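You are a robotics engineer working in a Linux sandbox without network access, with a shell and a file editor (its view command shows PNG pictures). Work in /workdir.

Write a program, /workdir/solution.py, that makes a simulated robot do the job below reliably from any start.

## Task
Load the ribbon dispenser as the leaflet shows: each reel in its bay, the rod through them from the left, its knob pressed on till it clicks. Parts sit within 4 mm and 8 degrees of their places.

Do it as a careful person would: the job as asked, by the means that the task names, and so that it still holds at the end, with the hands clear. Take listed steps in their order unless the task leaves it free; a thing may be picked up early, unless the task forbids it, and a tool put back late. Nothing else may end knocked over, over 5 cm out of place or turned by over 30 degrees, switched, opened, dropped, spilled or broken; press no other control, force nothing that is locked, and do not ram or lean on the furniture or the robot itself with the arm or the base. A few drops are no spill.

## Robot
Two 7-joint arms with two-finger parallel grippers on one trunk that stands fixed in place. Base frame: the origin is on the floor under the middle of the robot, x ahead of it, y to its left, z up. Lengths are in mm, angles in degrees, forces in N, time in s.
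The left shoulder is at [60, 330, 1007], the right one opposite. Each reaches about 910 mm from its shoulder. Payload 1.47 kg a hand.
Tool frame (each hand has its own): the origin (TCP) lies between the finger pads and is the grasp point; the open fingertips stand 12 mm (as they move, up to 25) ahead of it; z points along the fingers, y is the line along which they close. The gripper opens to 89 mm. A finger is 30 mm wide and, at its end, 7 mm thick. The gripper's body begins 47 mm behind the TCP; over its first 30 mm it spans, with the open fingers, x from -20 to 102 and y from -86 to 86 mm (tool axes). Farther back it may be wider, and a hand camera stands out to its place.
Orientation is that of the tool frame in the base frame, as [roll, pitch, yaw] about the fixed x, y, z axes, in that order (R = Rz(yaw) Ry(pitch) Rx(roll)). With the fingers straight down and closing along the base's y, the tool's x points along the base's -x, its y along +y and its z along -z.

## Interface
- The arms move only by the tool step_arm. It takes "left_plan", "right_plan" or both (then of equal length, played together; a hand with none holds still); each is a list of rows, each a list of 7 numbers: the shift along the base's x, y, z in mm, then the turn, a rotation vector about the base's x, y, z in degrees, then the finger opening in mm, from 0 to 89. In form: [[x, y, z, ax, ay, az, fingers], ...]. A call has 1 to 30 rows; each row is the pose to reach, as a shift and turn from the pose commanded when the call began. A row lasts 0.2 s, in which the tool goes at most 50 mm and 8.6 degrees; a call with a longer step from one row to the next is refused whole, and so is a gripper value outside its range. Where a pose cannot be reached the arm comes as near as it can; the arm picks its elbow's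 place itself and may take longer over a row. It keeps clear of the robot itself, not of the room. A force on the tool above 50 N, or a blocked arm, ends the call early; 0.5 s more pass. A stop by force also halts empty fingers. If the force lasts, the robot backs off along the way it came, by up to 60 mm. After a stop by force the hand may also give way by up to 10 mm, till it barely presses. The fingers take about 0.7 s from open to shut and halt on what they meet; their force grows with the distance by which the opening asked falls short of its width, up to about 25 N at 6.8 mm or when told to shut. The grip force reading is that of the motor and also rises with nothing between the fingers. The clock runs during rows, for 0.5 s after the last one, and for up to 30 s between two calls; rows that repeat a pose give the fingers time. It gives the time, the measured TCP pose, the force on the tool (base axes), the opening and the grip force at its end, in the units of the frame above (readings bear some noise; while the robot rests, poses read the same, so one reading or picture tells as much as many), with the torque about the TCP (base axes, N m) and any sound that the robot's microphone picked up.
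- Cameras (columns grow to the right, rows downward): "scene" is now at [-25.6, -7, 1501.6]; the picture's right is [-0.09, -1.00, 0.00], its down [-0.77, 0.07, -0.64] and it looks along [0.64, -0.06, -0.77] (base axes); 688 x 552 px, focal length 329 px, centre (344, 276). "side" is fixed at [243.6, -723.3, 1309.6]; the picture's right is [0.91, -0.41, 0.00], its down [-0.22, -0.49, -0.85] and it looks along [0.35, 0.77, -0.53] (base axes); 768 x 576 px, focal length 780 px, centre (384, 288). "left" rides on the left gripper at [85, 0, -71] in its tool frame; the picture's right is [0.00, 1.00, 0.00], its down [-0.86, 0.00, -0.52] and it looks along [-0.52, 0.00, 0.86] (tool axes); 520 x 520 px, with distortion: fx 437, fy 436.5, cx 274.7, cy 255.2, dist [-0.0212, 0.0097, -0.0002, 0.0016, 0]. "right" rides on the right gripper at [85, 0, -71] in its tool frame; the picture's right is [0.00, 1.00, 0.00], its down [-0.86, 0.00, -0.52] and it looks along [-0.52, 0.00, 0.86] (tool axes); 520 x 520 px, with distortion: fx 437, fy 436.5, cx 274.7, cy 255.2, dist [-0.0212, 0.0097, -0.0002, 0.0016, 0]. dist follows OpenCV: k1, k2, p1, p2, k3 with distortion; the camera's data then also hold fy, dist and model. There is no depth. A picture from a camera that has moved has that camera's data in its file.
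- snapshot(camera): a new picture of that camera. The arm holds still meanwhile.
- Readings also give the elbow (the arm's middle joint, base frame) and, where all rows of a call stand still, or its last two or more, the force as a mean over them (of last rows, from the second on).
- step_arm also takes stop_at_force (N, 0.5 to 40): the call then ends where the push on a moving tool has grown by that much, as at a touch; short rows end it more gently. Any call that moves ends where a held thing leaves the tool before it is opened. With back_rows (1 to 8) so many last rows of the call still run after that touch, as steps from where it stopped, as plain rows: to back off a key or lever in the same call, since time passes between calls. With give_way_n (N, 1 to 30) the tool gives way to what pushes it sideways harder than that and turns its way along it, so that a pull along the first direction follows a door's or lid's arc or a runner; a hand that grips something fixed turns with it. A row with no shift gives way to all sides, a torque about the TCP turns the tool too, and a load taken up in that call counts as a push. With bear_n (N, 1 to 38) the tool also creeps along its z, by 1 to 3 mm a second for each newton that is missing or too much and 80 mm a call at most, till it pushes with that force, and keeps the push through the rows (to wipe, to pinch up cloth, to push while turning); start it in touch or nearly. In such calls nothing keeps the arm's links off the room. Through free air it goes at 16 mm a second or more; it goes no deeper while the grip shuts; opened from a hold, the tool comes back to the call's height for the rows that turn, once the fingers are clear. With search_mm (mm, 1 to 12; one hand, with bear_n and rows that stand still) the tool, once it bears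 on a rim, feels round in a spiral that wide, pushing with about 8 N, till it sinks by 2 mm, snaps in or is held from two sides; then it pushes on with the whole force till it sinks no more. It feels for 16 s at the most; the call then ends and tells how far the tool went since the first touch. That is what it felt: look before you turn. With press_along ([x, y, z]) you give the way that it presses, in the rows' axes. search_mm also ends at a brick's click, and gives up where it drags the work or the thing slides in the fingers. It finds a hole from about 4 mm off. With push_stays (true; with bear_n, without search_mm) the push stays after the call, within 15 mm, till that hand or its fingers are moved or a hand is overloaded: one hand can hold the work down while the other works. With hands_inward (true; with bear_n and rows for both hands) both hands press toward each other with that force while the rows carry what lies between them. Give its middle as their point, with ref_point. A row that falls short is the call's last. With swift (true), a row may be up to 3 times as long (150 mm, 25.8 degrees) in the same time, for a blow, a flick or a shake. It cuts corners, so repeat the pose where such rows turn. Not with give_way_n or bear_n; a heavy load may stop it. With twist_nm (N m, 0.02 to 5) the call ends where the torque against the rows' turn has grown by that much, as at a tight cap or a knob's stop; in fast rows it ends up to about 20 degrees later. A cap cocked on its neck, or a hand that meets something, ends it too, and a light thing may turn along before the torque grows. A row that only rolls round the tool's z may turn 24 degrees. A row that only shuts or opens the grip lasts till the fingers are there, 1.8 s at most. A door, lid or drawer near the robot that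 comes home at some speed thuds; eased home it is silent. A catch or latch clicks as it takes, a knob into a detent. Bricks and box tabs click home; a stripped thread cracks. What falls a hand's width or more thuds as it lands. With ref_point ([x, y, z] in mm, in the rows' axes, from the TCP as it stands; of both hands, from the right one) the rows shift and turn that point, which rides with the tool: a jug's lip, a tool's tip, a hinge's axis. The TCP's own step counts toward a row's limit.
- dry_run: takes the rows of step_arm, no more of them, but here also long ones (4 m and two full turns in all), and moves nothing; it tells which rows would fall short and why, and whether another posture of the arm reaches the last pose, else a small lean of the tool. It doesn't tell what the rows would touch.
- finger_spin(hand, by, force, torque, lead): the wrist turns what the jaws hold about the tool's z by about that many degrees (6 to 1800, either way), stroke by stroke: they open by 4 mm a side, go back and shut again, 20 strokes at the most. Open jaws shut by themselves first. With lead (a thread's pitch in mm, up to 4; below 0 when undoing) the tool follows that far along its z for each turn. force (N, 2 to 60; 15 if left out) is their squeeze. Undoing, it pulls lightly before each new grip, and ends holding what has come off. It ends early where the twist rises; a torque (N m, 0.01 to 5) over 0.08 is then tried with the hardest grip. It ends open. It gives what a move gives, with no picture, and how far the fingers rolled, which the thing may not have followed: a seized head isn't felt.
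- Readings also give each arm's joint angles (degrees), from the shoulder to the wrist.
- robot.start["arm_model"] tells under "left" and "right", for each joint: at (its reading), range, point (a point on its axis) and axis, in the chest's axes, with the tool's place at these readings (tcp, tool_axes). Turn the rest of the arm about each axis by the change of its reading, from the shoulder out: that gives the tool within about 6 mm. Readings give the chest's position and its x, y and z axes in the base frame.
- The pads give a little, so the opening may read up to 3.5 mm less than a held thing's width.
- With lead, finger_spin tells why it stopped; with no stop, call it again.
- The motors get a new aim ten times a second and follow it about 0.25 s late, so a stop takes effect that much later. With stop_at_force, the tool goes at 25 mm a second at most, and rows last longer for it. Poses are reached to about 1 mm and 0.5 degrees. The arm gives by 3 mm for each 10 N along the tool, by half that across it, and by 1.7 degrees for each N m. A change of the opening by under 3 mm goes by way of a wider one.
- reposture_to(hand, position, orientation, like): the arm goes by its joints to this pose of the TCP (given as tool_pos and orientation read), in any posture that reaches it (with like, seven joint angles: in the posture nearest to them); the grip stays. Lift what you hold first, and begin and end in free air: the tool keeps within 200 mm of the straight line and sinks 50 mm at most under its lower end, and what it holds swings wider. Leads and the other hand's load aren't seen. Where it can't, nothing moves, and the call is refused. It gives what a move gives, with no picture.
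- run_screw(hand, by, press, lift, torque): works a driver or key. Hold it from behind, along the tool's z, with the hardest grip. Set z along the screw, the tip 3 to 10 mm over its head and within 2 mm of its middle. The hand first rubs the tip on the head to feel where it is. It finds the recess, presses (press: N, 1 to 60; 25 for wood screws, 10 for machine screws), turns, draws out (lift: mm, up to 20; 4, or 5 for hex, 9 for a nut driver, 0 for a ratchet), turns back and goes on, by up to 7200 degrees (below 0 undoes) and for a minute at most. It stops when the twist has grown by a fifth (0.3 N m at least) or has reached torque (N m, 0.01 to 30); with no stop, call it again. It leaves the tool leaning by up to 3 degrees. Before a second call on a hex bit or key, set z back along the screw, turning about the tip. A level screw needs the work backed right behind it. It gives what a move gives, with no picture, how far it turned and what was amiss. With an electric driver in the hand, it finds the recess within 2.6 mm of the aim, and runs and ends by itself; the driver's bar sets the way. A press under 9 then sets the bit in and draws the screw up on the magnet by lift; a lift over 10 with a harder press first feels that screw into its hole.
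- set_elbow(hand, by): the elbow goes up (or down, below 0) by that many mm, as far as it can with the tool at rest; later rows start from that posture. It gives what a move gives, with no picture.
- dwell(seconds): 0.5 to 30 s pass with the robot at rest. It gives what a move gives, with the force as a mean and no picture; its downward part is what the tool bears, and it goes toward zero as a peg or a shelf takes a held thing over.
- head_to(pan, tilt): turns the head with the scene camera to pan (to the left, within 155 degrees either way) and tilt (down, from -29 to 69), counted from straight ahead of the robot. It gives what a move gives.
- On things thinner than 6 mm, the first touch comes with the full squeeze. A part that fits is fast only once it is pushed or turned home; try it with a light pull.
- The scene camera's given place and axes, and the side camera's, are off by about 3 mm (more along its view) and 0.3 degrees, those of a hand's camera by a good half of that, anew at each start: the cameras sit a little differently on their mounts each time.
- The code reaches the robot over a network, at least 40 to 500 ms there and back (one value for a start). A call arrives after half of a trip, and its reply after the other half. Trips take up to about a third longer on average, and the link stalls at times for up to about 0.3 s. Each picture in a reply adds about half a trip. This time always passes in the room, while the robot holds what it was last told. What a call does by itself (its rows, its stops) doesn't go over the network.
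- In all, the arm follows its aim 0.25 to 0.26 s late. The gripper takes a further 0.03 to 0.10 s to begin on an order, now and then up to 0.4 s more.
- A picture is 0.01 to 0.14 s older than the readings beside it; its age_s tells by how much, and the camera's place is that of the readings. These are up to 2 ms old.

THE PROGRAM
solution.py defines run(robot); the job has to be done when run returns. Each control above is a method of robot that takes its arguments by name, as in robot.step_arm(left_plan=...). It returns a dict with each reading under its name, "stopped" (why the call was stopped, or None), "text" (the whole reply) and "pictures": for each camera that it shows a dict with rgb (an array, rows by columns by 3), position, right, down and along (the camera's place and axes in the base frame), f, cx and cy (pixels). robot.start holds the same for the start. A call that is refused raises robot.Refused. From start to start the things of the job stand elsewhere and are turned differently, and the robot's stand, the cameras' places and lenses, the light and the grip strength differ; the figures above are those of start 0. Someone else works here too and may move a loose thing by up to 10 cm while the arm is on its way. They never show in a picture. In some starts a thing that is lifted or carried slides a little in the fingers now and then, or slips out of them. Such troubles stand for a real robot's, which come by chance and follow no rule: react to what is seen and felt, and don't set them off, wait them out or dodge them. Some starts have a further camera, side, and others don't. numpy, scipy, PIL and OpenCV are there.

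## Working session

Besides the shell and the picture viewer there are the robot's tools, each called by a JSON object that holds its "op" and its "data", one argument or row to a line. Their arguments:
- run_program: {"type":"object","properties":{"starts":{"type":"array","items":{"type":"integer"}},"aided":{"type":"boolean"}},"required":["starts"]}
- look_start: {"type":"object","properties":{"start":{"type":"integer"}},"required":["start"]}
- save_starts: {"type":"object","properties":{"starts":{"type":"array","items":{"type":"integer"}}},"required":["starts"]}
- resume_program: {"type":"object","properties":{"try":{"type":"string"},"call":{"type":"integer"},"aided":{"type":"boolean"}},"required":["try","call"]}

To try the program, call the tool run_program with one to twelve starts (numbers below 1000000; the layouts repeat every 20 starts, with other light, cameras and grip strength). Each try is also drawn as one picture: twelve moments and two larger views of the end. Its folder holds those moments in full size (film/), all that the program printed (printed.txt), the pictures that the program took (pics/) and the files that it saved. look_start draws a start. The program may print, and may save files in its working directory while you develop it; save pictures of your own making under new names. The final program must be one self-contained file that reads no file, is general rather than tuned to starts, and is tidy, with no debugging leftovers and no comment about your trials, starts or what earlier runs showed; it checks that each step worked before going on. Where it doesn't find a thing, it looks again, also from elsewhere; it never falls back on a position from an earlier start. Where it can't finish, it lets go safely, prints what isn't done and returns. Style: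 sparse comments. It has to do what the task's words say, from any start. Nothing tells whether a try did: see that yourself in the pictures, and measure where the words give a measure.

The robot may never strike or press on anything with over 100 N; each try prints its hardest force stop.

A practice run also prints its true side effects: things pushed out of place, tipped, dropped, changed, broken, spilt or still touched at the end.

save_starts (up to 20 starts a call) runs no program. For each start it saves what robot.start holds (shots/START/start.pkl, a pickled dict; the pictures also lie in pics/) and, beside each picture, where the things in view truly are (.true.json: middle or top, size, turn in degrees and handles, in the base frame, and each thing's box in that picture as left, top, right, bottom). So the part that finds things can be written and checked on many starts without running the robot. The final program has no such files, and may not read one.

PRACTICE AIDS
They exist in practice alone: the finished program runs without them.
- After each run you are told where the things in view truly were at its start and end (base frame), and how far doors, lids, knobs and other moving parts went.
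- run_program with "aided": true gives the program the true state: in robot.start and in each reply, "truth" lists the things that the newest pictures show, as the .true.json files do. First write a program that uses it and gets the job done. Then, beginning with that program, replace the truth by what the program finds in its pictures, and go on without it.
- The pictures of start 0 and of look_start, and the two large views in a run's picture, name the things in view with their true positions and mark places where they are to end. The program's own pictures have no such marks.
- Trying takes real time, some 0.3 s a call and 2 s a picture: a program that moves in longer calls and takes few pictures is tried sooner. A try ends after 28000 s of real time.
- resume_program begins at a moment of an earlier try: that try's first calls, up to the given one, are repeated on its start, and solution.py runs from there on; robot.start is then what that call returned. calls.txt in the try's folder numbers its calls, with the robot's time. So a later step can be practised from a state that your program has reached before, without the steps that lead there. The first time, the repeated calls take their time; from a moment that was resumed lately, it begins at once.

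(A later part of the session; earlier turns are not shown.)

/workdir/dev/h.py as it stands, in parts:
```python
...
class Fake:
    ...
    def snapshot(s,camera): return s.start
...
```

View /workdir/runs/025_start2012/film.png

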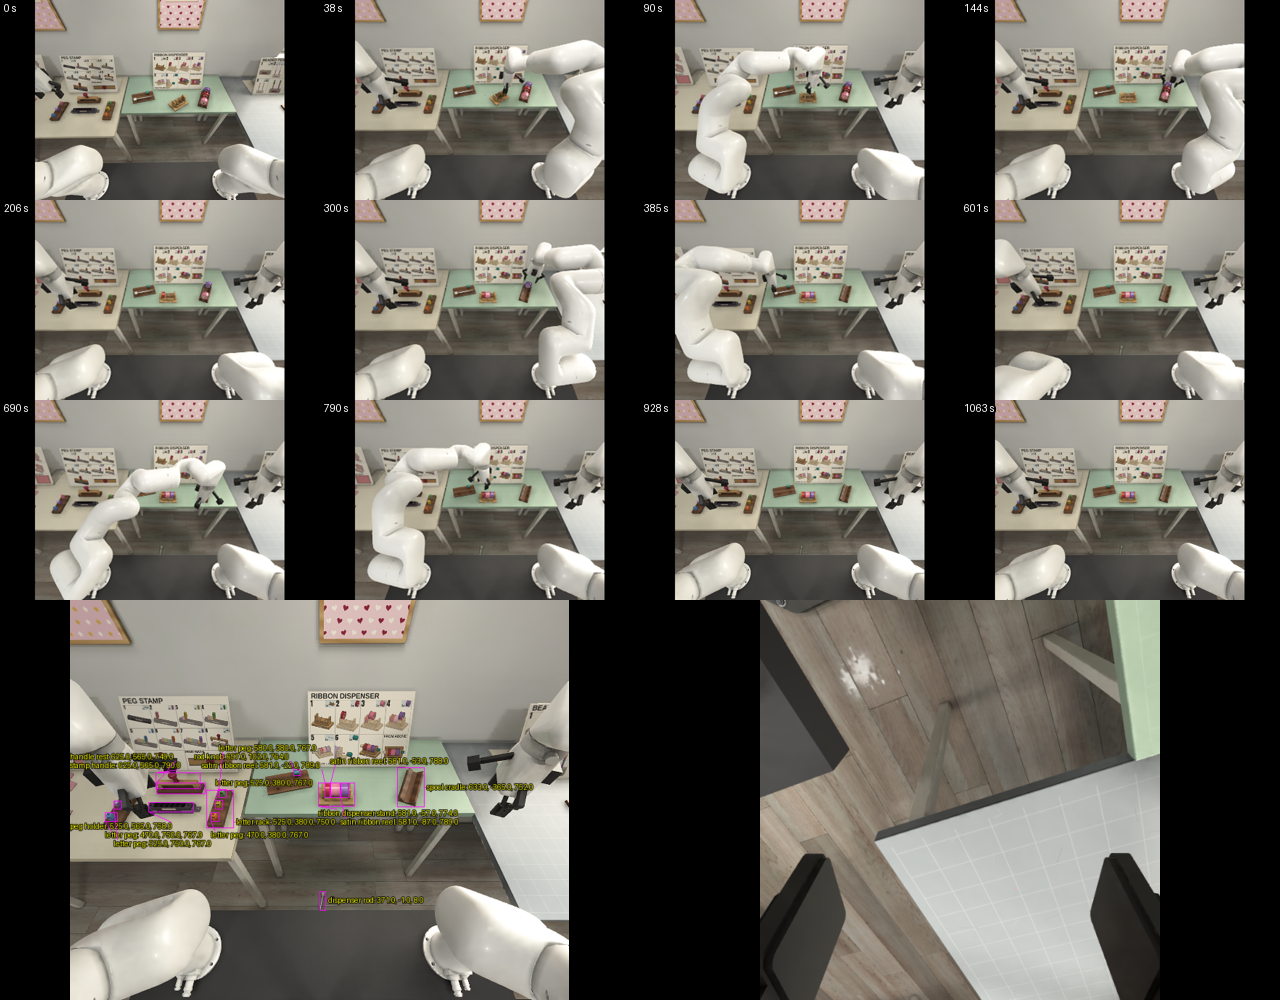

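```bash
cd /workdir; sed -n 160,215p runs/025_start2012/calls.txt | tr '\n' ';'; echo; ls runs/025_start2012/pics | grep png | tr '\n' ' '; echo; cat dev/chaos2.py; cat dev/p0_dev.py; cat dev/build.py
```

```text
160 343.9 s step_arm;161 350.9 s step_arm;162 354.4 s step_arm;163 355.6 s dwell;164 355.7 s snapshot;165 362.4 s step_arm;166 363.5 s dwell;167 363.7 s snapshot;168 365.2 s dwell;169 365.4 s snapshot;170 370.0 s step_arm;171 371.2 s dwell;172 371.4 s snapshot;173 383.6 s step_arm;174 384.9 s step_arm;175 386.1 s dwell;176 386.3 s snapshot;177 388.1 s step_arm;178 390.3 s step_arm;179 391.4 s step_arm;180 393.1 s step_arm;181 394.4 s step_arm;182 396.6 s dwell;183 398.1 s step_arm;184 400.3 s step_arm;185 401.4 s dwell;186 403.1 s step_arm;187 404.4 s step_arm;188 405.7 s step_arm;189 407.3 s step_arm;190 411.6 s step_arm;191 416.2 s step_arm;192 417.4 s dwell;193 417.6 s snapshot;194 424.5 s step_arm;195 425.7 s dwell;196 425.9 s snapshot;197 430.5 s step_arm;198 431.9 s dwell;199 432.1 s snapshot;200 444.3 s step_arm;201 445.5 s dwell;202 445.7 s snapshot;203 449.0 s step_arm;204 450.2 s dwell;205 450.4 s snapshot;206 461.2 s step_arm;207 468.1 s step_arm;208 469.3 s step_arm;209 470.5 s dwell;210 470.7 s snapshot;211 485.1 s step_arm;212 486.4 s step_arm;213 487.6 s dwell;214 487.7 s snapshot;215 492.0 s step_arm;
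000_left.png 000_right.png 000_scene.png 000_side.png 001_left.png 002_right.png 009_scene.png 013_right.png 017_right.png 021_right.png 027_scene.png 031_right.png 050_left.png 054_left.png 058_left.png 064_scene.png 066_scene.png 069_right.png 074_right.png 086_right.png 090_right.png 107_right.png 111_scene.png 114_right.png 119_right.png 130_right.png 135_right.png 149_right.png 154_scene.png 157_right.png 162_right.png 175_right.png 179_right.png 195_right.png 198_scene.png 200_scene.png 203_left.png 208_left.png 226_right.png 229_scene.png 232_left.png 235_scene.png 238_right.png 244_left.png 248_scene.png 251_right.png 255_left.png 260_left.png 266_right.png 271_left.png 275_left.png 282_right.png 287_right.png 291_scene.png 294_left.png 297_scene.png 301_right.png 307_left.png 310_scene.png 313_right.png 318_left.png 323_left.png 328_right.png 333_left.png 338_left.png 343_right.png 350_right.png 355_scene.png 359_left.png 363_scene.png 366_right.png 370_left.png 373_scene.png 377_right.png 382_left.png 386_left.png 391_right.png 396_left.png 400_left.png 405_right.png 
import sys,subprocess
subprocess.run(['python','/workdir/dev/build.py'])
plan=eval(sys.argv[1])
open('/workdir/solution.py','a').write(f'''
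PLAN = {plan}; DROPS = collections.Counter({{k: v[0] for k, v in PLAN.items()}}); RNG = np.random.default_rng(int(time.time() * 1000) % 2 ** 31)
_play = Arm.play
def play(self, poses, **stops):
    b = self.load; name = b and b.name.split()[0]
    if b and len(poses) > 3 and DROPS[name] > 0 and size(poses[-1].p - poses[0].p) > 5 and RNG.random() < PLAN[name][2 if stops else 1]:
        DROPS[name] -= 1
        k = int(RNG.integers(1, len(poses) - 1))
        if k > 3 and not _play(self, poses[:k - 3], **stops): return False
        part = poses[max(k - 3, 0):k + 2]; part += part[-1:] * 2
        rows = [[*map(float, self.aim.step_to(p)), self.width + 12 if i >= len(part) - 4 else 0] for i, p in enumerate(part)]
        self.link('step_arm', **{{f'{{self.name}}_plan': rows}}, **stops)
        dev_print('CHAOS', b.name, b.pose.p, DEV.job.stand.pose.inv() @ b.pose.p, bool(stops))
        self.aim = self.pose
        self.release(); b.drop()
        raise Trouble(f'the {{b.name}} slipped out of the fingers')
    return _play(self, poses, **stops)
Arm.play = play
''')


import pickle, time, json
np.set_printoptions(suppress=True, linewidth=250, precision=2)
class DEV: log = open('log.txt', 'w'); n = 0; k = 0; truth = None; click = False; job = None; t0 = time.process_time(); stop = STOP_AT_TROUBLE
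def dev_print(*a): print(*a, file=DEV.log, flush=True)
def dev_start(job): DEV.job = job
def dev_clicked(): return DEV.click
def dev_call(control, args, r):
    DEV.n += 1
    if r.get('truth'): DEV.truth = r['truth']
    extra = {k: v for k, v in r.items() if k in ('sound', 'sounds') or not (k.startswith(('left', 'right', 'chest', 'head')) or k in ('stopped', 'text', 'time_s', 'pictures', 'truth'))}
    if 'click' in r['text']: DEV.click = True
    if control == 'step_arm':
        for h in ('left', 'right'):
            if h + '_plan' in args:
                p = args[h + '_plan']
                dev_print(f"  {DEV.n} {r['time_s']} {h} n{len(p)}", np.array(p[-1]).round(1), args.get('stop_at_force', ''), '->', r[h + '_tool_pos'], 'F', r.get(h + '_mean force', r[h + '_ft_force']), 'gap', r[h + '_finger_gap'], 'J', np.round(r[h + '_joint angles']).astype(int)[[2, 3, 6]], r['stopped'] or '', extra or '')
    elif control != 'dwell' or extra: dev_print(f"  {DEV.n} {r.get('time_s')} {control}", args.get('camera', ''), extra or '', f'cpu {time.process_time() - DEV.t0:.0f}')
    if control == 'dwell': DEV.read = {k: v for k, v in r.items() if k not in ('pictures', 'truth')}
    if control == 'snapshot' and hasattr(DEV, 'read'):
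        DEV.read['F'] = 0
        json.dump({'read': DEV.read, 'truth': r.get('truth')}, open(f'read{DEV.n:03d}.json', 'w'), default=lambda a: np.asarray(a).tolist())
def dev_truth(b):
    for t in DEV.truth or []:
        n = t['name']
        if 'reel' in n: n = {18: 'red', 34: 'pink', 26: 'purple'}[t['size'][2]] + ' reel'
        if {'ribbon dispenser stand': 'stand', 'dispenser rod': 'rod', 'rod knob': 'knob'}.get(n, n) == b.name: return t['centre'], t['yaw'], t['tilt']
def dev_note(what, body, *views):
    P = body.pose
    dev_print(what, body.name, P.p, f'yaw {P.yaw:.2f} pitch {np.degrees(np.arcsin(P.axis[2])):.2f}', 'match', np.array([v.match(body) for v in views]), ('local', body.local.p, np.degrees(body.local.axis)) if body.carrier else '', dev_truth(body) or '')
    for v in views[:2]:
        im = cv2.resize(v.rgb.astype(np.uint8), None, fx=2, fy=2, interpolation=cv2.INTER_CUBIC)
        for q in v.outline(body, P)[1]: cv2.circle(im, tuple(np.round(q * 2 + .5).astype(int).tolist()), 1, (0, 0, 255) if body.name in ('stand', 'leaflet', 'rod') else (255, 255, 0), -1)
        DEV.k += 1
        cv2.imwrite(f'o{DEV.n:03d}_{DEV.k:03d}_{what.split()[0]}_{body.name.split()[0]}.jpg', im[..., ::-1])
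def dev_image(name, a): cv2.imwrite(f'o{DEV.n:03d}_{name}.png', cv2.resize(np.clip(a[::-1, ::-1] * 2 + 60 * (a[::-1, ::-1] > 0), 0, 255).astype(np.uint8), None, fx=3, fy=3, interpolation=cv2.INTER_NEAREST))
def dev_check(job, arm, *bodies):
    if not CHECKS: return
    v = job.snap(arm); old = [b.local for b in bodies]
    for b in bodies: fit([b], [v], (4, 3, 2)); dev_note('check', b, v)
    dev_print('rel', bodies[1].pose.inv() @ bodies[0].pose.p)
    for b, o in zip(bodies, old): b.local = o
def dev_trouble(t):
    dev_print('TROUBLE', t)
    if DEV.stop: raise SystemError(str(t))
def dev_end(job):
    for b in job.loaded(): dev_print('END', b.name, b.local.p)
import sys,re
final='final' in sys.argv
out=''
for f in('p1_geom','p2_see','p3_arm','p4_job'):
    s=open(f'/workdir/dev/{f}.py').read()
    s=''.join(l for l in s.splitlines(True) if '#IMPORT' not in l and not(final and '#DEV' in l))
    out+=s.strip('\n')+'\n\n\n'
out=out.rstrip('\n')+'\n'
if not final: out+=f"\nSTOP_AT_TROUBLE={'stop' in sys.argv}\nCHECKS={'checks' in sys.argv}\n"+open('/workdir/dev/p0_dev.py').read()
out=re.sub(r'\n{4,}','\n\n\n',out)
open('/workdir/solution.py','w').write(out); compile(out,'solution.py','exec'); print(len(out.splitlines()),'lines')
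```

```bash
cd /workdir; cat dev/p1_geom.py
```

```text
"""Loads the ribbon dispenser: three reels into their bays, the rod from the left, then the knob."""
import collections
import contextlib
import functools
import itertools

import cv2
import numpy as np
from scipy.spatial import ConvexHull
from scipy.spatial.transform import Rotation

X, Y, Z = np.eye(3)
TABLE, CELL = 740.0, 4
GRID = np.arange(330, 900, CELL), np.arange(-600, 500, CELL)

# The stand's x runs from its left wall to its right one; the x of a round part is its axis.
WALL, HOLE, SEAT = 54.5, 52.0, 49.5
REEL, KNOB, SHAFT = 27.0, 11.0, 4.0
SHOULDER, TIP = 12.0, 138.5
HOME = TIP - SHOULDER

# Where fingers close on a part: the middle along its axis, half the length they may cover, and their gap.
Hold = collections.namedtuple('Hold', 'x span width by_ends')


class Trouble(Exception):
    pass


def turn(v):
    return cv2.Rodrigues(np.radians(np.asarray(v, float)))[0]


def angles(R):
    return Rotation.from_matrix(R).as_rotvec(degrees=True)


def wrap(a):
    return (a + 180) % 360 - 180


def size(v):
    return np.linalg.norm(v, axis=-1)


def unit(v):
    return v / (size(v)[..., None] + 1e-9)


def heading(v):
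    return np.degrees(np.arctan2(v[1], v[0]))


def between(a, b):
    return np.degrees(np.arctan2(size(np.cross(a, b)), a @ b))


def swing(a, b):
    """The least rotation that takes direction a to direction b."""
    return turn(unit(np.cross(a, b)) * between(a, b))


def lattice(*ranges):
    return np.stack(np.meshgrid(*ranges, indexing='ij'), -1).reshape(-1, len(ranges))


CELLS = lattice(*GRID, [TABLE])


class Pose:
    def __init__(self, p=(0, 0, 0), R=np.eye(3)):
        self.p, self.R = np.array(p, float), np.array(R, float)

    def __matmul__(self, other):
        if isinstance(other, Pose):
            return Pose(self @ other.p, self.R @ other.R)
        return np.asarray(other, float) @ self.R.T + self.p

    def __add__(self, shift):
        return Pose(self.p + shift, self.R)

    def inv(self):
        return Pose(-self.p @ self.R, self.R.T)

    def nudged(self, step):
        return Pose(self.p + step[:3], turn(step[3:]) @ self.R)

    def step_to(self, other):
        return np.r_[other.p - self.p, angles(other.R @ self.R.T)]

    def near(self, other, mm, degrees):
        step = self.step_to(other)
        return size(step[:3]) < mm and size(step[3:]) < degrees

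    @property
    def axis(self):
        return self.R[:, 0]

    @property
    def yaw(self):
        return heading(self.axis)


def cell(points):
    return tuple(np.searchsorted(GRID[i][:-1], points[..., i] - CELL / 2) for i in (0, 1))


def flat(p, yaw):
    return Pose(p, turn(yaw * Z))


class Shape:
    """Convex solids, with points along the edges that a camera can see on them."""

    def __init__(self, step=2.0):
        self.step = step
        self.solids, self.cones = [], []
        self.points = self.tangents = self.corners = self.skin = self.moat = np.zeros((0, 3))

    def add(self, points, tangents):
        self.points = np.r_[self.points, points]
        self.tangents = np.r_[self.tangents, np.broadcast_to(tangents, points.shape)]

    def spread(self, a, b):
        n = max(1, int(size(b - a) / self.step + 0.3))
        return a + np.outer((np.arange(n) + 0.5) / n, b - a)

    def line(self, a, b):
        a, b = np.array(a, float), np.array(b, float)
        self.add(self.spread(a, b), unit(b - a))

    def ring(self, x, r, z=0.0, n=None):
        n = n or int(6.3 * r / self.step) + 6
        t = np.arange(n) * 2 * np.pi / n
        c, s = np.cos(t), np.sin(t)
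        return np.c_[np.full(n, x), r * c, z + r * s], np.c_[0 * t, -s, c]

    def solid(self, corners):
        self.solids.append(np.unique(ConvexHull(corners).equations.round(5), axis=0))
        self.corners = np.r_[self.corners, corners]

    def prism(self, x0, x1, outline, edges=True):
        a, b = (np.c_[np.full(len(outline), x), outline] for x in (x0, x1))
        self.solid(np.r_[a, b])
        for i in range(len(outline) if edges else 0):
            for p, q in ((a[i - 1], a[i]), (b[i - 1], b[i]), (a[i], b[i])):
                if max(p[2], q[2]) > 0:
                    self.line(p, q)

    def box(self, x0, x1, y0, y1, z0, z1, edges=True):
        self.prism(x0, x1, [(y0, z0), (y1, z0), (y1, z1), (y0, z1)], edges)

    def lathe(self, profile, rings):
        self.solid(np.vstack([self.ring(x, r, n=20)[0] for x, r in profile]))
        self.cones += list(zip(profile, profile[1:]))
        for i in rings:
            self.add(*self.ring(*profile[i]))

    def edges(self, eye):
        """Fixed edges, and the outlines of round surfaces as seen from eye."""
        points, tangents = [self.points], [self.tangents]
        for (x0, r0), (x1, r1) in self.cones:
            c = (r0 + (eye[0] - x0) * (r1 - r0) / (x1 - x0)) / (size(eye[1:]) + 1e-9)
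            if abs(c) < 1:
                for t in np.arctan2(eye[2], eye[1]) + np.array([-1, 1]) * np.arccos(c):
                    out = np.array([0, np.cos(t), np.sin(t)])
                    a, b = x0 * X + r0 * out, x1 * X + r1 * out
                    points.append(self.spread(a, b))
                    tangents.append(np.broadcast_to(unit(b - a), points[-1].shape))
        return np.vstack(points), np.vstack(tangents)

    def hides(self, eye, points, grow=-0.25):
        hidden = np.zeros(len(points), bool)
        for planes in self.solids:
            start = planes[:, :3] @ eye + planes[:, 3] - grow
            rate = (points - eye) @ planes[:, :3].T + 1e-9
            t = -start / rate
            hidden |= np.where(rate < 0, t, 0).max(1) < np.where(rate > 0, t, 1).min(1)
        return hidden

    def distance(self, points):
        return min((points @ s[:, :3].T + s[:, 3]).max(1).min() for s in self.solids)


class Body:
    """A thing of the job; one that is held or loaded rides with its carrier."""

    level, half, tilt, sure, berth, height = False, 11.0, 10, 0.42, 0.0, 50.0
    headings = 20, 50, -10, 90, -50, -90, 130, 170, -160, -130

    def __init__(self, name, step):
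        self.name, self.shape = name, Shape(step)
        self.local, self.carrier, self.hold, self.cramped, self.laid = None, None, None, False, []

    @property
    def pose(self):
        return self.carrier.pose @ self.local if self.carrier else self.local

    @pose.setter
    def pose(self, pose):
        self.local = self.carrier.pose.inv() @ pose if self.carrier else pose

    @property
    def held(self):
        return bool(self.carrier) and (not isinstance(self.carrier, Body) or self.carrier.held)

    @property
    def holds(self):
        return Hold(0, self.half, round(2 * self.radius), False), Hold(0, 0.7 * self.radius, round(2 * self.half), True)

    @property
    def width(self):
        return self.hold.width

    def ride(self, carrier):
        pose, self.carrier = self.pose, carrier
        self.pose = pose

    def drop(self):
        x, y, z = self.pose.p
        self.pose = flat((x, y, TABLE if self.level else min(z, TABLE + HOLE)), self.pose.yaw)


class Stand(Body):
    level, radius, middle, sure, height, tint = True, 45.0, 25.0, 0.35, 75.0, (0.21, -0.33, 0.09, 0.13)

    def __init__(self):
        super().__init__('stand', 2.5)
        s = self.shape
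        s.box(-68, 68, -42, 42, 0, 13)
        for side, divider in ((-1, -23.3), (1, 15.35)):
            s.box(side * 44.5, side * WALL, -19.8, 19.8, 13, 67.7)
            rail = [(9.2, 13), (30, 13), (30, 35.3), (26.1, 35.3), (9.2, 21.1)]
            s.prism(-44.4, 44.4, np.array(rail) * (side, 1))
            s.box(divider - 1.4, divider + 1.4, -30, 30, 13, 41.7)
            for x in (44.5, WALL):
                s.add(*s.ring(side * x, 5.8, HOLE))
        self.foot = lattice(np.linspace(-68, 68, 9), np.linspace(-42, 42, 5), [0])
        s.skin = np.r_[lattice(np.linspace(-62, 62, 9), [-36, 36], [11]),
                       lattice([-51, 51], [-14, 0, 14], [25, 66])]

    def lies(self):
        return [(turn(yaw * Z), [0.0]) for yaw in range(0, 360, 6)]


class Leaflet(Body):
    level, radius, middle, berth, tint = True, 130.0, 130.0, 11.0, (0.04, -0.08, 0.07, 0.08)

    def __init__(self):
        super().__init__('leaflet', 8.0)
        s = self.shape
        s.prism(-210, 210, [(0, 0), (143, 265), (195, 265), (195, 0)], edges=False)
        face = [(-209, 0, 1), (-209, 143, 265), (209, 143, 265), (209, 0, 1)]
        for i in range(4):
            s.line(face[i - 1], face[i])
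        s.skin = np.array([(x, 143 * t, 265 * t) for x, t in lattice(np.linspace(-195, 195, 9), [0.04, 0.45, 0.95])])


class Reel(Body):
    radius, middle, perch, sunk, berth, height = REEL, 35.0, 32.0, 17.0, 1.2, 74.0

    def __init__(self, name, width, bay, tint):
        super().__init__(name, 2.5)
        self.half, self.place, self.tint = width / 2, Pose((bay, 0, SEAT)), tint
        s, inner = self.shape, self.half - 1.5
        for side in (-1, 1):
            s.lathe(sorted([(side * self.half, REEL), (side * inner, REEL)]), [0, 1])
            for r in (5.7, 8.8, 16):
                s.add(*s.ring(side * self.half, r))
        s.lathe([(-inner, 24.2), (inner, 24.2)], [0, 1])
        s.skin = np.vstack([s.ring(x * inner, 22, n=12)[0] for x in (-1, 0, 1)])

    def lies(self):
        rolling = [(turn(yaw * Z), [27, 38, 50, 64, 92]) for yaw in range(0, 180, 10)]
        leaning = [(turn(yaw * Z) @ turn(pitch * Y), [30, 48, 66, 84])
                   for yaw in range(0, 360, 20) for pitch in (25, 55)]
        return rolling + leaning + [(turn(90 * Y), self.half + np.array([0, 12, 24, 42, 66]))]


class Rod(Body):
    radius, middle, perch, sunk, tint, tilt = KNOB, 22.0, 23.0, 1.5, (0.03, -0.05, 0.06, 0.08), 20
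    place, headings = Pose((-WALL - SHOULDER, 0, HOLE - 0.5)), (-90, -60, -120, -30, -150, 90, 60, 120)
    holds = Hold(0, 11, 22, False), Hold(62, 20, 8, False)

    def __init__(self):
        super().__init__('rod', 2.5)
        s = self.shape
        s.lathe([(-12, 7.8), (-9.3, KNOB), (9.3, KNOB), (SHOULDER, 7.8)], [0, 1, 2, 3])
        s.lathe([(SHOULDER, SHAFT), (TIP - 6.4, SHAFT), (TIP, 1.8)], [])
        s.add(*s.ring(TIP, 1.8, n=16))
        s.skin = np.r_[s.ring(-6, 7, n=6)[0], s.ring(6, 7, n=6)[0], np.outer(np.linspace(20, 130, 12), X)]
        s.moat = np.r_[lattice(np.linspace(25, 125, 6), [-9, 9], [0]), lattice([-6, 6], [-16, 16], [0])]

    def lies(self):
        slopes = ((1.5, [12, 26, 51]), (-14, [12]), (12, [36]))
        return [(turn(yaw * Z) @ turn(pitch * Y), heights) for yaw in range(0, 360, 3) for pitch, heights in slopes]


class Knob(Body):
    """Its hole opens toward its x."""

    radius, middle, perch, sunk, sure, tint = KNOB, 20.0, 16.0, 6.0, 0.36, (-0.68, -0.03, 0.2, 0.1)
    place = flat((WALL + 13.5, 0, HOLE - 0.7), 180)

    def __init__(self):
        super().__init__('knob', 1.5)
        s = self.shape
        s.lathe([(-12, 8.1), (-9.1, KNOB), (9.1, KNOB), (12, 8.1)], [0, 1, 2, 3])
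        s.skin = np.r_[s.ring(-8, 8.5, n=8)[0], s.ring(8, 8.5, n=8)[0]]

    def lies(self):
        rolling = [(turn(yaw * Z), [11, 23, 51]) for yaw in range(0, 180, 15)]
        leaning = [(turn(yaw * Z) @ turn(45 * Y), [14]) for yaw in range(0, 360, 20)]
        return rolling + leaning + [(turn(90 * Y), [12, 22])]
```

```bash
cd /workdir; cp solution.py dev_bak5/final_v1_copy.py; cat > solution.py <<'E'
def show(r):
    for t in r.get('truth') or []:
        if 'rod' in t['name'] and t['name']!='rod knob':
            print(r.get('time_s'), t['name'], t['centre'], t['yaw'], t['tilt'])
def run(robot):
    s = robot.start
    print(s['text'][:900])
    show(s)
    for i in range(8):
        for c in ('left', 'side'):
            try:
                r = robot.snapshot(camera=c)
            except robot.Refused as e:
                continue
            show(r)
    print(r['text'][:500])
E
```

```text
(no output)
```

{"op": "resume_program", "data": {
  "try": "025_start2012",
  "call": 190,
  "aided": true
}}

```text
start 2012: the program ran to its end; ended at 407 s after 16 calls; force stops 0; side effects: none; picture: runs/026_start2012/film.png
truly, at the start (base frame, mm): ribbon dispenser stand middle [585.0, -148.0, 774.0], turned -56.0 degrees; satin ribbon reel middle [644.0, -370.0, 777.0], turned 156.0 degrees; satin ribbon reel middle [581.0, -342.0, 777.0], turned 156.0 degrees; satin ribbon reel middle [696.0, -393.0, 777.0], turned 156.0 degrees; dispenser rod middle [634.0, 132.0, 766.0], turned -44.0 degrees; rod knob middle [697.0, 101.0, 764.0], turned 101.0 degrees; peg holder middle [525.0, 565.0, 758.0], turned -90.0 degrees; letter peg middle [470.0, 380.0, 767.0], turned -90.0 degrees; stamp handle middle [625.0, 565.0, 790.0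], turned -90.0 degrees; letter peg middle [525.0, 380.0, 767.0], turned -90.0 degrees; letter peg middle [470.0, 750.0, 767.0], turned -90.0 degrees; letter rack middle [525.0, 380.0, 750.0], turned -90.0 degrees; letter peg middle [580.0, 380.0, 767.0], turned -90.0 degrees; letter peg middle [525.0, 750.0, 767.0], turned -90.0 degrees; handle rest middle [625.0, 565.0, 749.0], turned -90.0 degrees; letter rack middle [525.0, 750.0, 750.0], turned -90.0 degrees
truly, at the end (base frame, mm): ribbon dispenser stand middle [569.0, -43.0, 774.0], turned -101.0 degrees; satin ribbon reel middle [575.0, -8.0, 789.0], turned -11.0 degrees; satin ribbon reel middle [604.0, -191.0, 757.0], turned -151.0 degrees; satin ribbon reel middle [620.0, -79.0, 767.0], turned -99.0 degrees; dispenser rod middle [554.0, 93.0, 748.0], turned 28.0 degrees; rod knob middle [697.0, 101.0, 764.0], turned -136.0 degrees; letter peg middle [470.0, 380.0, 767.0], turned -90.0 degrees; letter peg middle [525.0, 380.0, 767.0], turned -90.0 degrees; letter rack middle [525.0, 380.0, 750.0], turned -90.0 degrees; peg holder middle [525.0, 565.0, 758.0], turned -90.0 degrees; letter peg middle [580.0, 380.0, 767.0], turned -90.0 degrees; stamp handle middle [625.0, 565.0, 790.0], turned -90.0 degrees; handle rest middle [625.0, 565.0, 749.0], turned -90.0 degrees; letter peg middle [470.0, 750.0, 767.0], turned -90.0 degrees; spool cradle middle [632.0, -365.0, 752.0], turned -24.0 degrees; letter peg middle [525.0, 750.0, 767.0], turned -90.0 degrees
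time_s: 402.4
left_tool_pos: [348.9, 429.8, 1030.9]
left_orientation: [179.7, -0.2, -70.3]
left_ft_force: [-0.1, -0.6, 0.7]
left_mean force: [-0.17, -0.17, -0.06]
left_moment: [-0.03, 0.04, -0.02]
left_finger_gap: 42.3
left_gripper_force: 0.0
left_joint angles: [-12.1, -34.1, -5.5, 136.9, -2.9, 77.4, -86.3]
left_elbow: [-58.5, 311.0, 1278.4]
right_tool_pos: [350.3, -429.7, 1075.1]
right_orientation: [-179.6, 0.0, 69.7]
right_ft_force: [-0.4, 0.8, -0.6]
right_mean force: [-0.15, 0.08, 0.09]
right_moment: [0.01, -0.01, -0.01]
right_finger_gap: 88.7
right_gripper_force: 0.1
right_joint angles: [0.5, -34.4, -13.9, 129.0, -7.8, 85.1, -80.1]
right_elbow: [-64.1, -345.7, 1277.4]
left joints allow a turn about the tool's z of: [170.0, -350.0]
chest position: [-0.0, -0.1, 1007.0]
chest axes: [[1.0, 0.0, 0.0], [0.0, 1.0, 0.0], [0.0, 0.0, 1.0]]
head pan, tilt: [0.0, 51.9]
402.4 dispenser rod [554.0, 93.0, 748.0] 28.0 93
None dispenser rod [554.0, 93.0, 748.0] 28.0 93
None dispenser rod [554.0, 93.0, 748.0] 28.0 93
None dispenser rod [554.0, 93.0, 748.0] 28.0 93
None dispenser rod [554.0, 93.0, 748.0] 28.0 93
None dispenser rod [554.0, 93.0, 748.0] 28.0 93
None dispenser rod [554.0, 93.0, 748.0] 28.0 93
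None dispenser rod [554.0, 93.0, 748.0] 28.0 93
None dispenser rod [554.0, 93.0, 748.0] 28.0 93
None dispenser rod [554.0, 93.0, 748.0] 28.0 93
None dispenser rod [554.0, 93.0, 748.0] 28.0 93
None dispenser rod [554.0, 93.0, 748.0] 28.0 93
None dispenser rod [554.0, 93.0, 748.0] 28.0 93
None dispenser rod [554.0, 93.0, 748.0] 28.0 93
None dispenser rod [554.0, 93.0, 748.0] 28.0 93
None dispenser rod [554.0, 93.0, 748.0] 28.0 93
None dispenser rod [554.0, 93.0, 748.0] 28.0 93
taken
```

```bash
cd /workdir; cp dev_bak5/final_v1.py solution.py; cat dev/exp1.py; cat dev/t23.py; cat dev/ed.py; for r in runs/024_start2005 runs/025_start2018 runs/024_start2009; do cat $r/printed.txt; done; grep -l "rod slipped" runs/*/printed.txt
```

```text
import sys,subprocess
subprocess.run(['python','/workdir/dev/build.py'])
open('/workdir/solution.py','a').write(f'''
KINDS = {sys.argv[1]!r}; EACH = {int(sys.argv[2])}; LEFT = collections.Counter(); RNG = np.random.default_rng(int(time.time() * 1000) % 2 ** 31)
_travel = Workplace.travel
def travel(self, arm, goal, alone=True):
    b = arm.load
    if isinstance(b, Reel) and LEFT[b.name] < EACH and size((goal @ b.local.p - self.stand.pose @ b.place.p)[:2]) < 5 and arm is self.right:
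        kind = KINDS[RNG.integers(len(KINDS))]; c = goal @ b.local.p
        opts = [Pose(c + (10, -270, 0), turn(s * Z)) @ (goal + -c) for s in (90, -90)]
        opts = [o for o in opts if arm.reaches(o, 0.5) and abs(wrap(arm.spin(o) - arm.spin(goal)) - (arm.spin(o) - arm.spin(goal))) < 1]
        if opts:
            start = opts[0]; LEFT[b.name] += 1
            _travel(self, arm, start)
            end = goal if kind == 'A' else start + (-10, 270, 0)
            poses = arm.path(arm.aim, end, 22)
            y = RNG.uniform(-125, -15)
            k = int(np.argmin([abs((p @ b.local.p)[1] - self.stand.pose.p[1] - y) for p in poses]))
            part = poses[:k + 4]; part += part[-1:] * 3
            rows = [[*map(float, arm.aim.step_to(p)), 75 if i >= k else 0] for i, p in enumerate(part)]
            self.link('step_arm', **{{f'{{arm.name}}_plan': rows[:30]}})
            arm.aim = arm.pose; arm.release(); b.drop()
            self.link('dwell', seconds=4); self.park(arm); self.snap()
            t = dev_truth(b)
            dev_print('EXP', kind, b.name.split()[0], round(y), (np.array(t[0]) - self.stand.pose.p).round().astype(int) if t else 'none', t[2] if t else '')
            if not t or t[0][2] < 700:
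                self.reels.remove(b); self.bodies.remove(b)
            raise Trouble('dropped')
    return _travel(self, arm, goal, alone)
Workplace.travel = travel
_snap = Workplace.snap
def snap(self, arm=None):
    DEV.truth = None
    return _snap(self, arm)
Workplace.snap = snap
def run(robot):
    job = Job(robot); dev_start(job); shaken = False; n = 0
    while not job.remaining()[0][0].startswith('thread') and n < 10:
        name, step = job.remaining()[0]
        try:
            (job.recover if shaken else step)(); shaken = False
        except Trouble as t:
            dev_trouble(t); shaken = True; job.setbacks += 1
            if str(t) != 'dropped': n += 1
            if job.misses > 1:
                b = [r for r in job.reels if r.name in name]
                dev_print('EXP gone', name); job.misses = 0
                if not b: break
                job.reels.remove(b[0]); job.bodies.remove(b[0])
    job.leave()
''')
import glob,re,numpy as np,sys
kinds=sys.argv[1].split(',')
for d in sorted(glob.glob('/workdir/runs/0[12]*')):
    try: L=open(d+'/log.txt').read().splitlines()
    except: continue
    lastc=[]; chaos=-9; stand=None
    for i,l in enumerate(L):
        m=re.search(r'track stand \[([^\]]*)\]',l)
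        if m: stand=np.array(m[1].split(),float)
        if l.startswith('CHAOS'): chaos=i
        if l.startswith('  ') and ' n' in l: lastc.append(l)
        m=re.match(r'TROUBLE the (\w+).*slipped',l)
        if m and m[1] in kinds:
            k=m[1]; c=lastc[-2]; at=np.array(eval(re.search(r'-> (\[[^\]]*\])',c)[1]))
            end=None
            for x in L[i:]:
                m=re.match(r'(search|pick|verify \S+) '+k+r'( reel)? \[([^\]]*)\] yaw (\S+) pitch (\S+) match \[([^\]]*)',x)
                if m and float(m[6].split()[0])>0.42: end=(np.array(m[3].split(),float)-stand).round().astype(int),round(float(m[4])),round(float(m[5])); break
                if 'not found' in x: end='LOST'; break
            print(d[14:],k,'C' if i-chaos<5 else 'N',(at-stand).round().astype(int),end)
import re
def sub(f,*pairs):
    s=open(f).read()
    for a,b in pairs:
        assert s.count(a)==1,(f,s.count(a),a[:70])
        s=s.replace(a,b)
    open(f,'w').write(s)
def method(f,name,new):
    s=open(f).read()
    m=list(re.finditer(r'^    def %s\(.*?(?=^    def |^    @|^class |^def |\Z)'%name,s,re.S|re.M))
    assert len(m)==1,(name,len(m))
    tail=m[0][0][len(m[0][0].rstrip('\n')):]
    s=s[:m[0].start()]+(new.strip('\n')+tail if new else '')+s[m[0].end():]
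    open(f,'w').write(s)
P1,P2,P3,P4=(f'/workdir/dev/{n}.py' for n in('p1_geom','p2_see','p3_arm','p4_job'))
While threading the rod: the rod slipped out of the fingers.
While threading the rod: the rod slipped out of the fingers.
The dispenser is loaded.
While loading the red reel: the red reel slipped out of the fingers.
The dispenser is loaded.
While pressing the knob on: the knob slipped out of the fingers.
The dispenser is loaded.
runs/012_start8/printed.txt
runs/013_start15/printed.txt
runs/013_start4/printed.txt
runs/013_start8/printed.txt
runs/016_start19/printed.txt
runs/018_start1044/printed.txt
runs/019_start1046/printed.txt
runs/020_start10/printed.txt
runs/020_start11/printed.txt
runs/020_start12/printed.txt
runs/020_start17/printed.txt
runs/020_start18/printed.txt
runs/020_start2/printed.txt
runs/020_start6/printed.txt
runs/021_start10/printed.txt
runs/021_start11/printed.txt
runs/021_start13/printed.txt
runs/021_start17/printed.txt
runs/021_start2/printed.txt
runs/021_start4/printed.txt
runs/021_start6/printed.txt
runs/022_start0/printed.txt
runs/022_start1/printed.txt
runs/022_start15/printed.txt
runs/022_start16/printed.txt
runs/022_start3/printed.txt
runs/022_start4/printed.txt
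runs/022_start5/printed.txt
runs/022_start8/printed.txt
runs/022_start9/printed.txt
runs/024_start2004/printed.txt
runs/024_start2005/printed.txt
runs/025_start2012/printed.txt
```

```bash
cd /workdir; cat dev/p2_see.py
```

```text
from p1_geom import *  #IMPORT


class Camera:
    """How a camera is off its given place, and its colour cast; till these are measured, it is rough."""

    def __init__(self, rough=False):
        self.error, self.tinge, self.rough = Pose(), np.zeros(2), rough


class View:
    """One picture, with the means to find and measure bodies in it."""

    def __init__(self, picture, camera, given, bodies, hands):
        self.camera, self.given, self.bodies, self.hands = camera, given, bodies, hands
        self.f = np.array([picture['f'], picture.get('fy', picture['f'])], float)
        self.c = np.array([picture['cx'], picture['cy']], float)
        rgb = np.asarray(picture['rgb'], np.float32)
        self.extent = np.array(rgb.shape[1::-1])
        if 'dist' in picture:
            K = np.r_[np.c_[np.diag(self.f), self.c], [Z]]
            maps = cv2.initUndistortRectifyMap(K, np.array(picture['dist'], float), None, K,
                                               rgb.shape[1::-1], cv2.CV_32FC1)
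            rgb = cv2.remap(rgb, *maps, cv2.INTER_CUBIC, borderMode=cv2.BORDER_REPLICATE).clip(0, 255)
        self.rgb = rgb  #DEV
        self.light = cv2.GaussianBlur((rgb / 255) ** 2.2, (0, 0), 0.7)
        log = np.log(cv2.GaussianBlur(rgb, (0, 0), 0.9) + 10)
        self.chroma, self.bright = log[..., ::2] - log[..., 1:2] - camera.tinge, log.mean(2)
        self.colours = {}

    @property
    def pose(self):
        return self.given @ self.camera.error

    def project(self, points):
        q = self.pose.inv() @ points
        return q[..., :2] / np.maximum(q[..., 2:], 1) * self.f + self.c

    def cast(self, pixel, z):
        pose = self.pose
        ray = pose.R @ np.r_[(pixel - self.c) / self.f, 1]
        return pose.p + ray * (z - pose.p[2]) / min(ray[2], -0.05)

    def scale(self, point):
        return self.f[0] / max((self.pose.inv() @ point)[2], 50)

    def sample(self, image, uv):
        u, v = np.clip(np.round(uv), 0, self.extent - 1).astype(int).T
        return image[v, u]

    def shows(self, points, *but):
        eye, uv = self.pose.p, self.project(points)
        seen = ((uv > 5) & (uv < self.extent - 6)).all(1)
        covers = [(b.shape, b.pose, -0.25) for b in self.bodies if b.local and b not in but]
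        for shape, pose, grow in covers + [(shape, pose, 1.5) for shape, pose in self.hands]:
            back = pose.inv()
            seen[seen] = ~shape.hides(back @ eye, back @ points[seen], grow)
        return seen

    def probe(self, image, body, points):
        points = body.pose @ points
        return self.sample(image, self.project(points[self.shows(points, body)]))

    def outline(self, body, pose, alone=False):
        """The body's edge points that should show, their pixels and their normals in the picture."""
        eye = pose.inv() @ self.pose.p
        points, tangents = body.shape.edges(eye)
        seen = ~body.shape.hides(eye, points)
        if not alone:
            seen[seen] = self.shows(pose @ points[seen], body)
        points, ahead = pose @ points[seen], pose @ (points + 0.1 * tangents)[seen]
        uv = self.project(points)
        return points, uv, unit(self.project(ahead) - uv)[:, ::-1] * (-1, 1)

    def edges(self, uv, normal, reach):
        """How far along each normal the four clearest edges lie, and how clear they are."""
        offsets = np.arange(-reach - 1.5, reach + 1.6, 0.5)
        profile = 0
        for aside in (-1.5, 0, 1.5):
            at = (uv + aside * normal[:, ::-1] * (-1, 1))[:, None] + offsets[:, None] * normal[:, None]
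            at = at.astype(np.float32)
            profile += cv2.remap(self.light, at[..., 0], at[..., 1], cv2.INTER_CUBIC,
                                 borderMode=cv2.BORDER_REPLICATE)
        slope = size(profile[:, 2:] - profile[:, :-2])
        before, here, after = slope[:, :-2], slope[:, 1:-1], slope[:, 2:]
        contrast = here / (size(profile[:, 2:-2]) + 0.1)
        clear = np.where((here >= before) & (here > after), contrast / (contrast + 0.08), 0)
        exact = offsets[2:-2] + 0.25 * np.clip((before - after) / (before - 2 * here + after - 1e-9), -1, 1)
        best = np.argsort(-clear, 1)[:, :4]
        return np.take_along_axis(exact, best, 1), np.take_along_axis(clear, best, 1)

    def colour(self, tint):
        """How like a tint each pixel is: log red/green, log blue/green, and the spread of both."""
        if tint not in self.colours:
            like = np.clip(2 - size((self.chroma - tint[:2]) / tint[2:]), 0, 1)
            if size(tint[:2]) < 0.2:
                like *= np.clip((self.bright - np.percentile(self.bright, 80) + 0.9) * 2, 0, 1)
            self.colours[tint] = like.astype(np.float32)
        return self.colours[tint]

    def table(self, near):
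        """The pixels that have the colour of the table top round a point."""
        cells = lattice(*[np.arange(-120, 121, 6)] * 2, [0]) + (*near[:2], TABLE)
        chroma = self.sample(self.chroma, self.project(cells[self.shows(cells)]))
        if len(chroma) < 50:
            raise Trouble('the table does not show')
        greenest = chroma[chroma[:, 0] <= np.percentile(chroma[:, 0], 40)]
        return size((self.chroma - np.median(greenest, 0)) / (0.08, 0.12)) < 1

    def vacancy(self, target):
        """A test for points near target: do they keep clear of all that shows and has no model?"""
        table = self.table(target.pose.p)
        known = [b for b in self.bodies if b is target or b.local and (b.level or b.carrier)]

        def bare(points):
            uv = self.project(points)
            free = self.sample(table, uv) | ((uv < 0) | (uv > self.extent)).any(1)
            for shape, pose in [(b.shape, b.pose) for b in known] + self.hands:
                free[~free] = shape.hides(pose.inv() @ self.pose.p, pose.inv() @ points[~free], 3)
            return free

        def vacant(points):
            for share in (0, 0.5, 1):
                points = points[~bare(points - share * np.outer(points[:, 2] - TABLE, Z))]
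            return len(points) < 3
        return vacant

    def match(self, body):
        """From 0 to 1: how well the picture bears out the body's pose."""
        _, uv, normal = self.outline(body, body.pose)
        skin, moat = (self.probe(self.colour(body.tint), body, points) for points in (body.shape.skin, body.shape.moat))
        if len(uv) < 15 or not body.level and (body.pose @ body.shape.corners)[:, 2].min() < TABLE - 8:
            return 0.0
        offset, clear = self.edges(uv, normal, 2)
        tinted = min(1, 0.3 + 1.4 * (skin.sum() + 0.5) / (len(skin) + 1))
        apart = 1 - 0.5 * moat.sum() / (len(moat) + 1)
        return (clear * np.exp(-0.5 * offset ** 2)).max(1).mean() * tinted * apart

    def spots(self, body, near, within, most):
        """Places on the table where there is a patch of the body's colour and size."""
        family = [b for b in self.bodies if body in (b, b.carrier)]
        like, r = np.max([self.colour(b.tint) for b in family], 0), body.radius * self.scale(near)
        patch = cv2.GaussianBlur(like, (0, 0), 0.6 * r) - cv2.GaussianBlur(like, (0, 0), 1.5 * r)
        peaks = (patch > 0.06) & (patch >= cv2.dilate(patch, np.ones((int(r) * 2 + 1,) * 2)))
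        v, u = np.nonzero(peaks)
        places = [self.cast(np.array([u[i], v[i]]), TABLE + body.middle) for i in np.argsort(-patch[v, u])]
        places = [p for p in places if size((p - near)[:2]) < within]
        return [p for p in places if self.shows(p[None] + 8 * Z, *family)[0]][:most]

    def evidence(self, body, blur):
        """Maps of edges in eight directions, and one of the body's colour."""
        feature = np.dstack([self.bright, 1.5 * self.chroma]).astype(np.float32)
        gx, gy = (cv2.Sobel(feature, cv2.CV_32F, *d) / 8 for d in ((1, 0), (0, 1)))
        along = [size(gx * np.cos(t) + gy * np.sin(t)) for t in np.arange(8) * np.pi / 8]
        maps, kernel = [], np.ones((int(blur) * 2 + 1,) * 2)
        for i in range(8):
            edge = np.maximum(along[i] - along[i - 4], 0).astype(np.float32)
            maps.append(cv2.GaussianBlur(cv2.dilate(edge / (edge + 0.03), kernel), (0, 0), blur))
        return np.array(maps + [self.colour(body.tint)])

    def guesses(self, body, maps, spot, lies, span, step):
        """The best place round a spot for each way the body may lie."""
        camera, found = self.pose, []
        square = lattice(*[np.arange(-span, span + 0.1, step)] * 2, [0])
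        for R, heights in lies:
            rise = body.middle if isinstance(body, Stand) else 0
            centres = [self.cast(self.project(spot), TABLE + h + rise) - rise * Z for h in heights]
            places = np.vstack([square + c for c in centres])
            pose = Pose(np.mean(centres, 0), R)
            points, _, normal = self.outline(body, pose, alone=True)
            skip = len(points) // 100 + 1
            kind = np.round(np.arctan2(normal[::skip, 1], normal[::skip, 0]) * 8 / np.pi).astype(int) % 8
            n, m = len(kind), len(body.shape.skin)
            spokes = (np.r_[points[::skip], pose @ body.shape.skin] - pose.p) @ camera.R
            q = (camera.inv() @ places).astype(np.float32)[:, None] + spokes.astype(np.float32)
            u, v = (np.clip(q[..., i] / q[..., 2] * self.f[i] + self.c[i] + 0.5, 0, self.extent[i] - 1).astype(int)
                    for i in (0, 1))
            score = maps[np.r_[kind, [8] * m], v, u] @ np.r_[[1 / n] * n, [0.4 / m] * m]
            found.append((score.max(), Pose(places[score.argmax()], R)))
        return found

    def choose(self, body, guesses, reach, needed):
        before, best = body.local, (needed, None)
        for _, pose in sorted(guesses, key=lambda guess: -guess[0])[:6]:
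            body.pose = pose
            fit([body], [self], (reach + 3, 4, 2))
            best = max(best, (self.match(body), body.local), key=lambda pair: pair[0])
        body.local = best[1] or before
        self.best = best[0]  #DEV
        return best[1] is not None

    def find(self, body, near, within, needed):
        step = 4.0 if body.level else 2.5
        blur = max(1.0, 0.5 * step * self.scale(near))
        maps, guesses = self.evidence(body, blur), []
        for spot in self.spots(body, near, within, 6 if isinstance(body, Rod) else 2):
            guesses += self.guesses(body, maps, spot, body.lies(), 0.7 * body.radius, step)
        return self.choose(body, guesses, max(3, 2 * blur), needed)

    def find_near(self, body, rotations, needed):
        middle = body.pose.p
        lies = [(R, middle[2] - TABLE + np.array([-5, 0, 5])) for R in rotations]
        guesses = self.guesses(body, self.evidence(body, 3), middle, lies, 16, 2)
        return self.choose(body, guesses, 6, needed)

    def hole(self, knob):
        """Above 0 if the end of the knob that faces the camera is the one with the hole."""
        eye = knob.pose.inv() @ self.pose.p
        inner, outer = (self.sample(self.bright, self.project(knob.pose @ knob.shape.ring(12 * np.sign(eye[0]), r)[0]))
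                        for r in (2.5, 6.6))
        return np.median(outer) - np.median(inner) - 0.15

    def find_leaflet(self, leaflet, near):
        lies = [(turn(yaw * Z), [0.0]) for yaw in range(-105, -74, 3)]
        guesses = self.guesses(leaflet, self.evidence(leaflet, 1.5), near, lies, 220, 6)
        return self.choose(leaflet, guesses, 3, 0.4)


def best_step(J, offsets, clear, prior, moved, reach):
    """Of many starting points, the step that lays the most model edges on picture edges."""
    n, k = J.shape
    outer = (J[:, :, None] * J[:, None]).reshape(n, -1)
    scatter = np.linalg.cholesky(np.linalg.inv(J.T @ J * k / n / (reach / 2) ** 2 + 4 * np.diag(prior)))
    steps = np.random.default_rng(0).normal(size=(60 if reach > 2 else 1, k)) @ scatter.T
    steps[0] = 0
    for width in np.geomspace(max(0.8, reach / 3), 0.7, 7):
        miss = (offsets - (steps @ J.T)[..., None]).astype(np.float32)
        like = clear * np.exp(-0.5 * (miss / np.float32(width)) ** 2)
        pick = like.argmax(2)[..., None]
        miss, weight = (np.take_along_axis(a, pick, 2)[..., 0] for a in (miss, like))
        stiffness = (weight @ outer).reshape(-1, k, k) + np.diag(prior)
        steps += np.linalg.solve(stiffness, ((weight * miss) @ J - prior * (moved + steps))[..., None])[..., 0]
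    return steps[(weight.sum(1) - (moved + steps) ** 2 @ prior).argmax()]


def fit(bodies, views, reaches=(5, 3, 2), camera=None):
    """Moves the bodies, and the camera on its mount if one is given, till model and picture edges agree."""
    n = 6 * len(bodies)
    rough = not camera and any(view.camera.rough for view in views)
    slack = [(20, 20, 4 if rough else 0.001, 0.001, 0.001, 20) if b.level else (10, 10, 10, 8, 8, 8) for b in bodies]
    for body in bodies:
        if body.level and not rough:
            body.drop()
    prior = 1 / np.r_[np.ravel(slack), [2.5] * 3 + [0.2] * 3 if camera else []] ** 2
    for reach in reaches:
        found = []
        for view, (i, body) in itertools.product(views, enumerate(bodies)):
            points, uv, normal = view.outline(body, body.pose)
            if len(uv):
                q, lean = view.pose.inv() @ points, normal * view.f
                pull = np.c_[lean, -(lean * q[:, :2]).sum(1) / q[:, 2]] / q[:, 2:]
                outer = pull @ view.pose.R.T
                J = np.zeros((len(uv), len(prior)))
                J[:, 6 * i:6 * i + 6] = np.c_[outer, np.radians(np.cross(points - body.pose.p, outer))]
                if view.camera is camera:
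                    J[:, n:] = -np.c_[pull, np.radians(np.cross(q, pull))]
                found.append((J, *view.edges(uv, normal, reach)))
        if not found:
            return
        moved = np.r_[np.zeros(n), Pose().step_to(camera.error) if camera else []]
        step = best_step(*map(np.vstack, zip(*found)), prior, moved, reach)
        for body, pose in [(b, b.pose.nudged(step[6 * i:6 * i + 6])) for i, b in enumerate(bodies)]:
            body.pose = pose
        if camera:
            camera.error = camera.error @ Pose().nudged(step[n:])


def fingertip(gap):
    return np.interp(gap, (0, 22, 54, 62, 75, 89), (24.5, 25, 22.2, 21, 17.5, 12))


def hand_boxes(gap):
    """The gripper as boxes in the tool frame; the first two are the ends of the fingers."""
    tip, y = fingertip(gap), gap / 2
    boxes = [(-15, 15, y, y + 7, tip - 22, tip), (-15, 15, y, y + 17, tip - 45, tip - 16),
             (-20, 20, y, y + 42, -80, tip - 45)]
    boxes = [(x0, x1, side * y0, side * y1, z0, z1) for x0, x1, y0, y1, z0, z1 in boxes for side in (1, -1)]
    return boxes + [(-40, 40, -50, 50, -110, -60), (-50, 50, -50, 50, -300, -100),
                    (-78, -40, -30, 30, -155, -95), (50, 102, -16, 16, -100, -55)]


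def hand_shape(gap, parts):
    shape = Shape()
    for box in hand_boxes(gap)[:parts]:
        shape.box(*box, edges=False)
    return shape


@functools.lru_cache(None)
def hand_points(gap):
    return np.vstack([lattice(*[np.linspace(a, b, int(abs(b - a) / (6 if i < 2 else 20)) + 2)
                                for a, b in np.reshape(box, (3, 2))]) for i, box in enumerate(hand_boxes(gap))])
```

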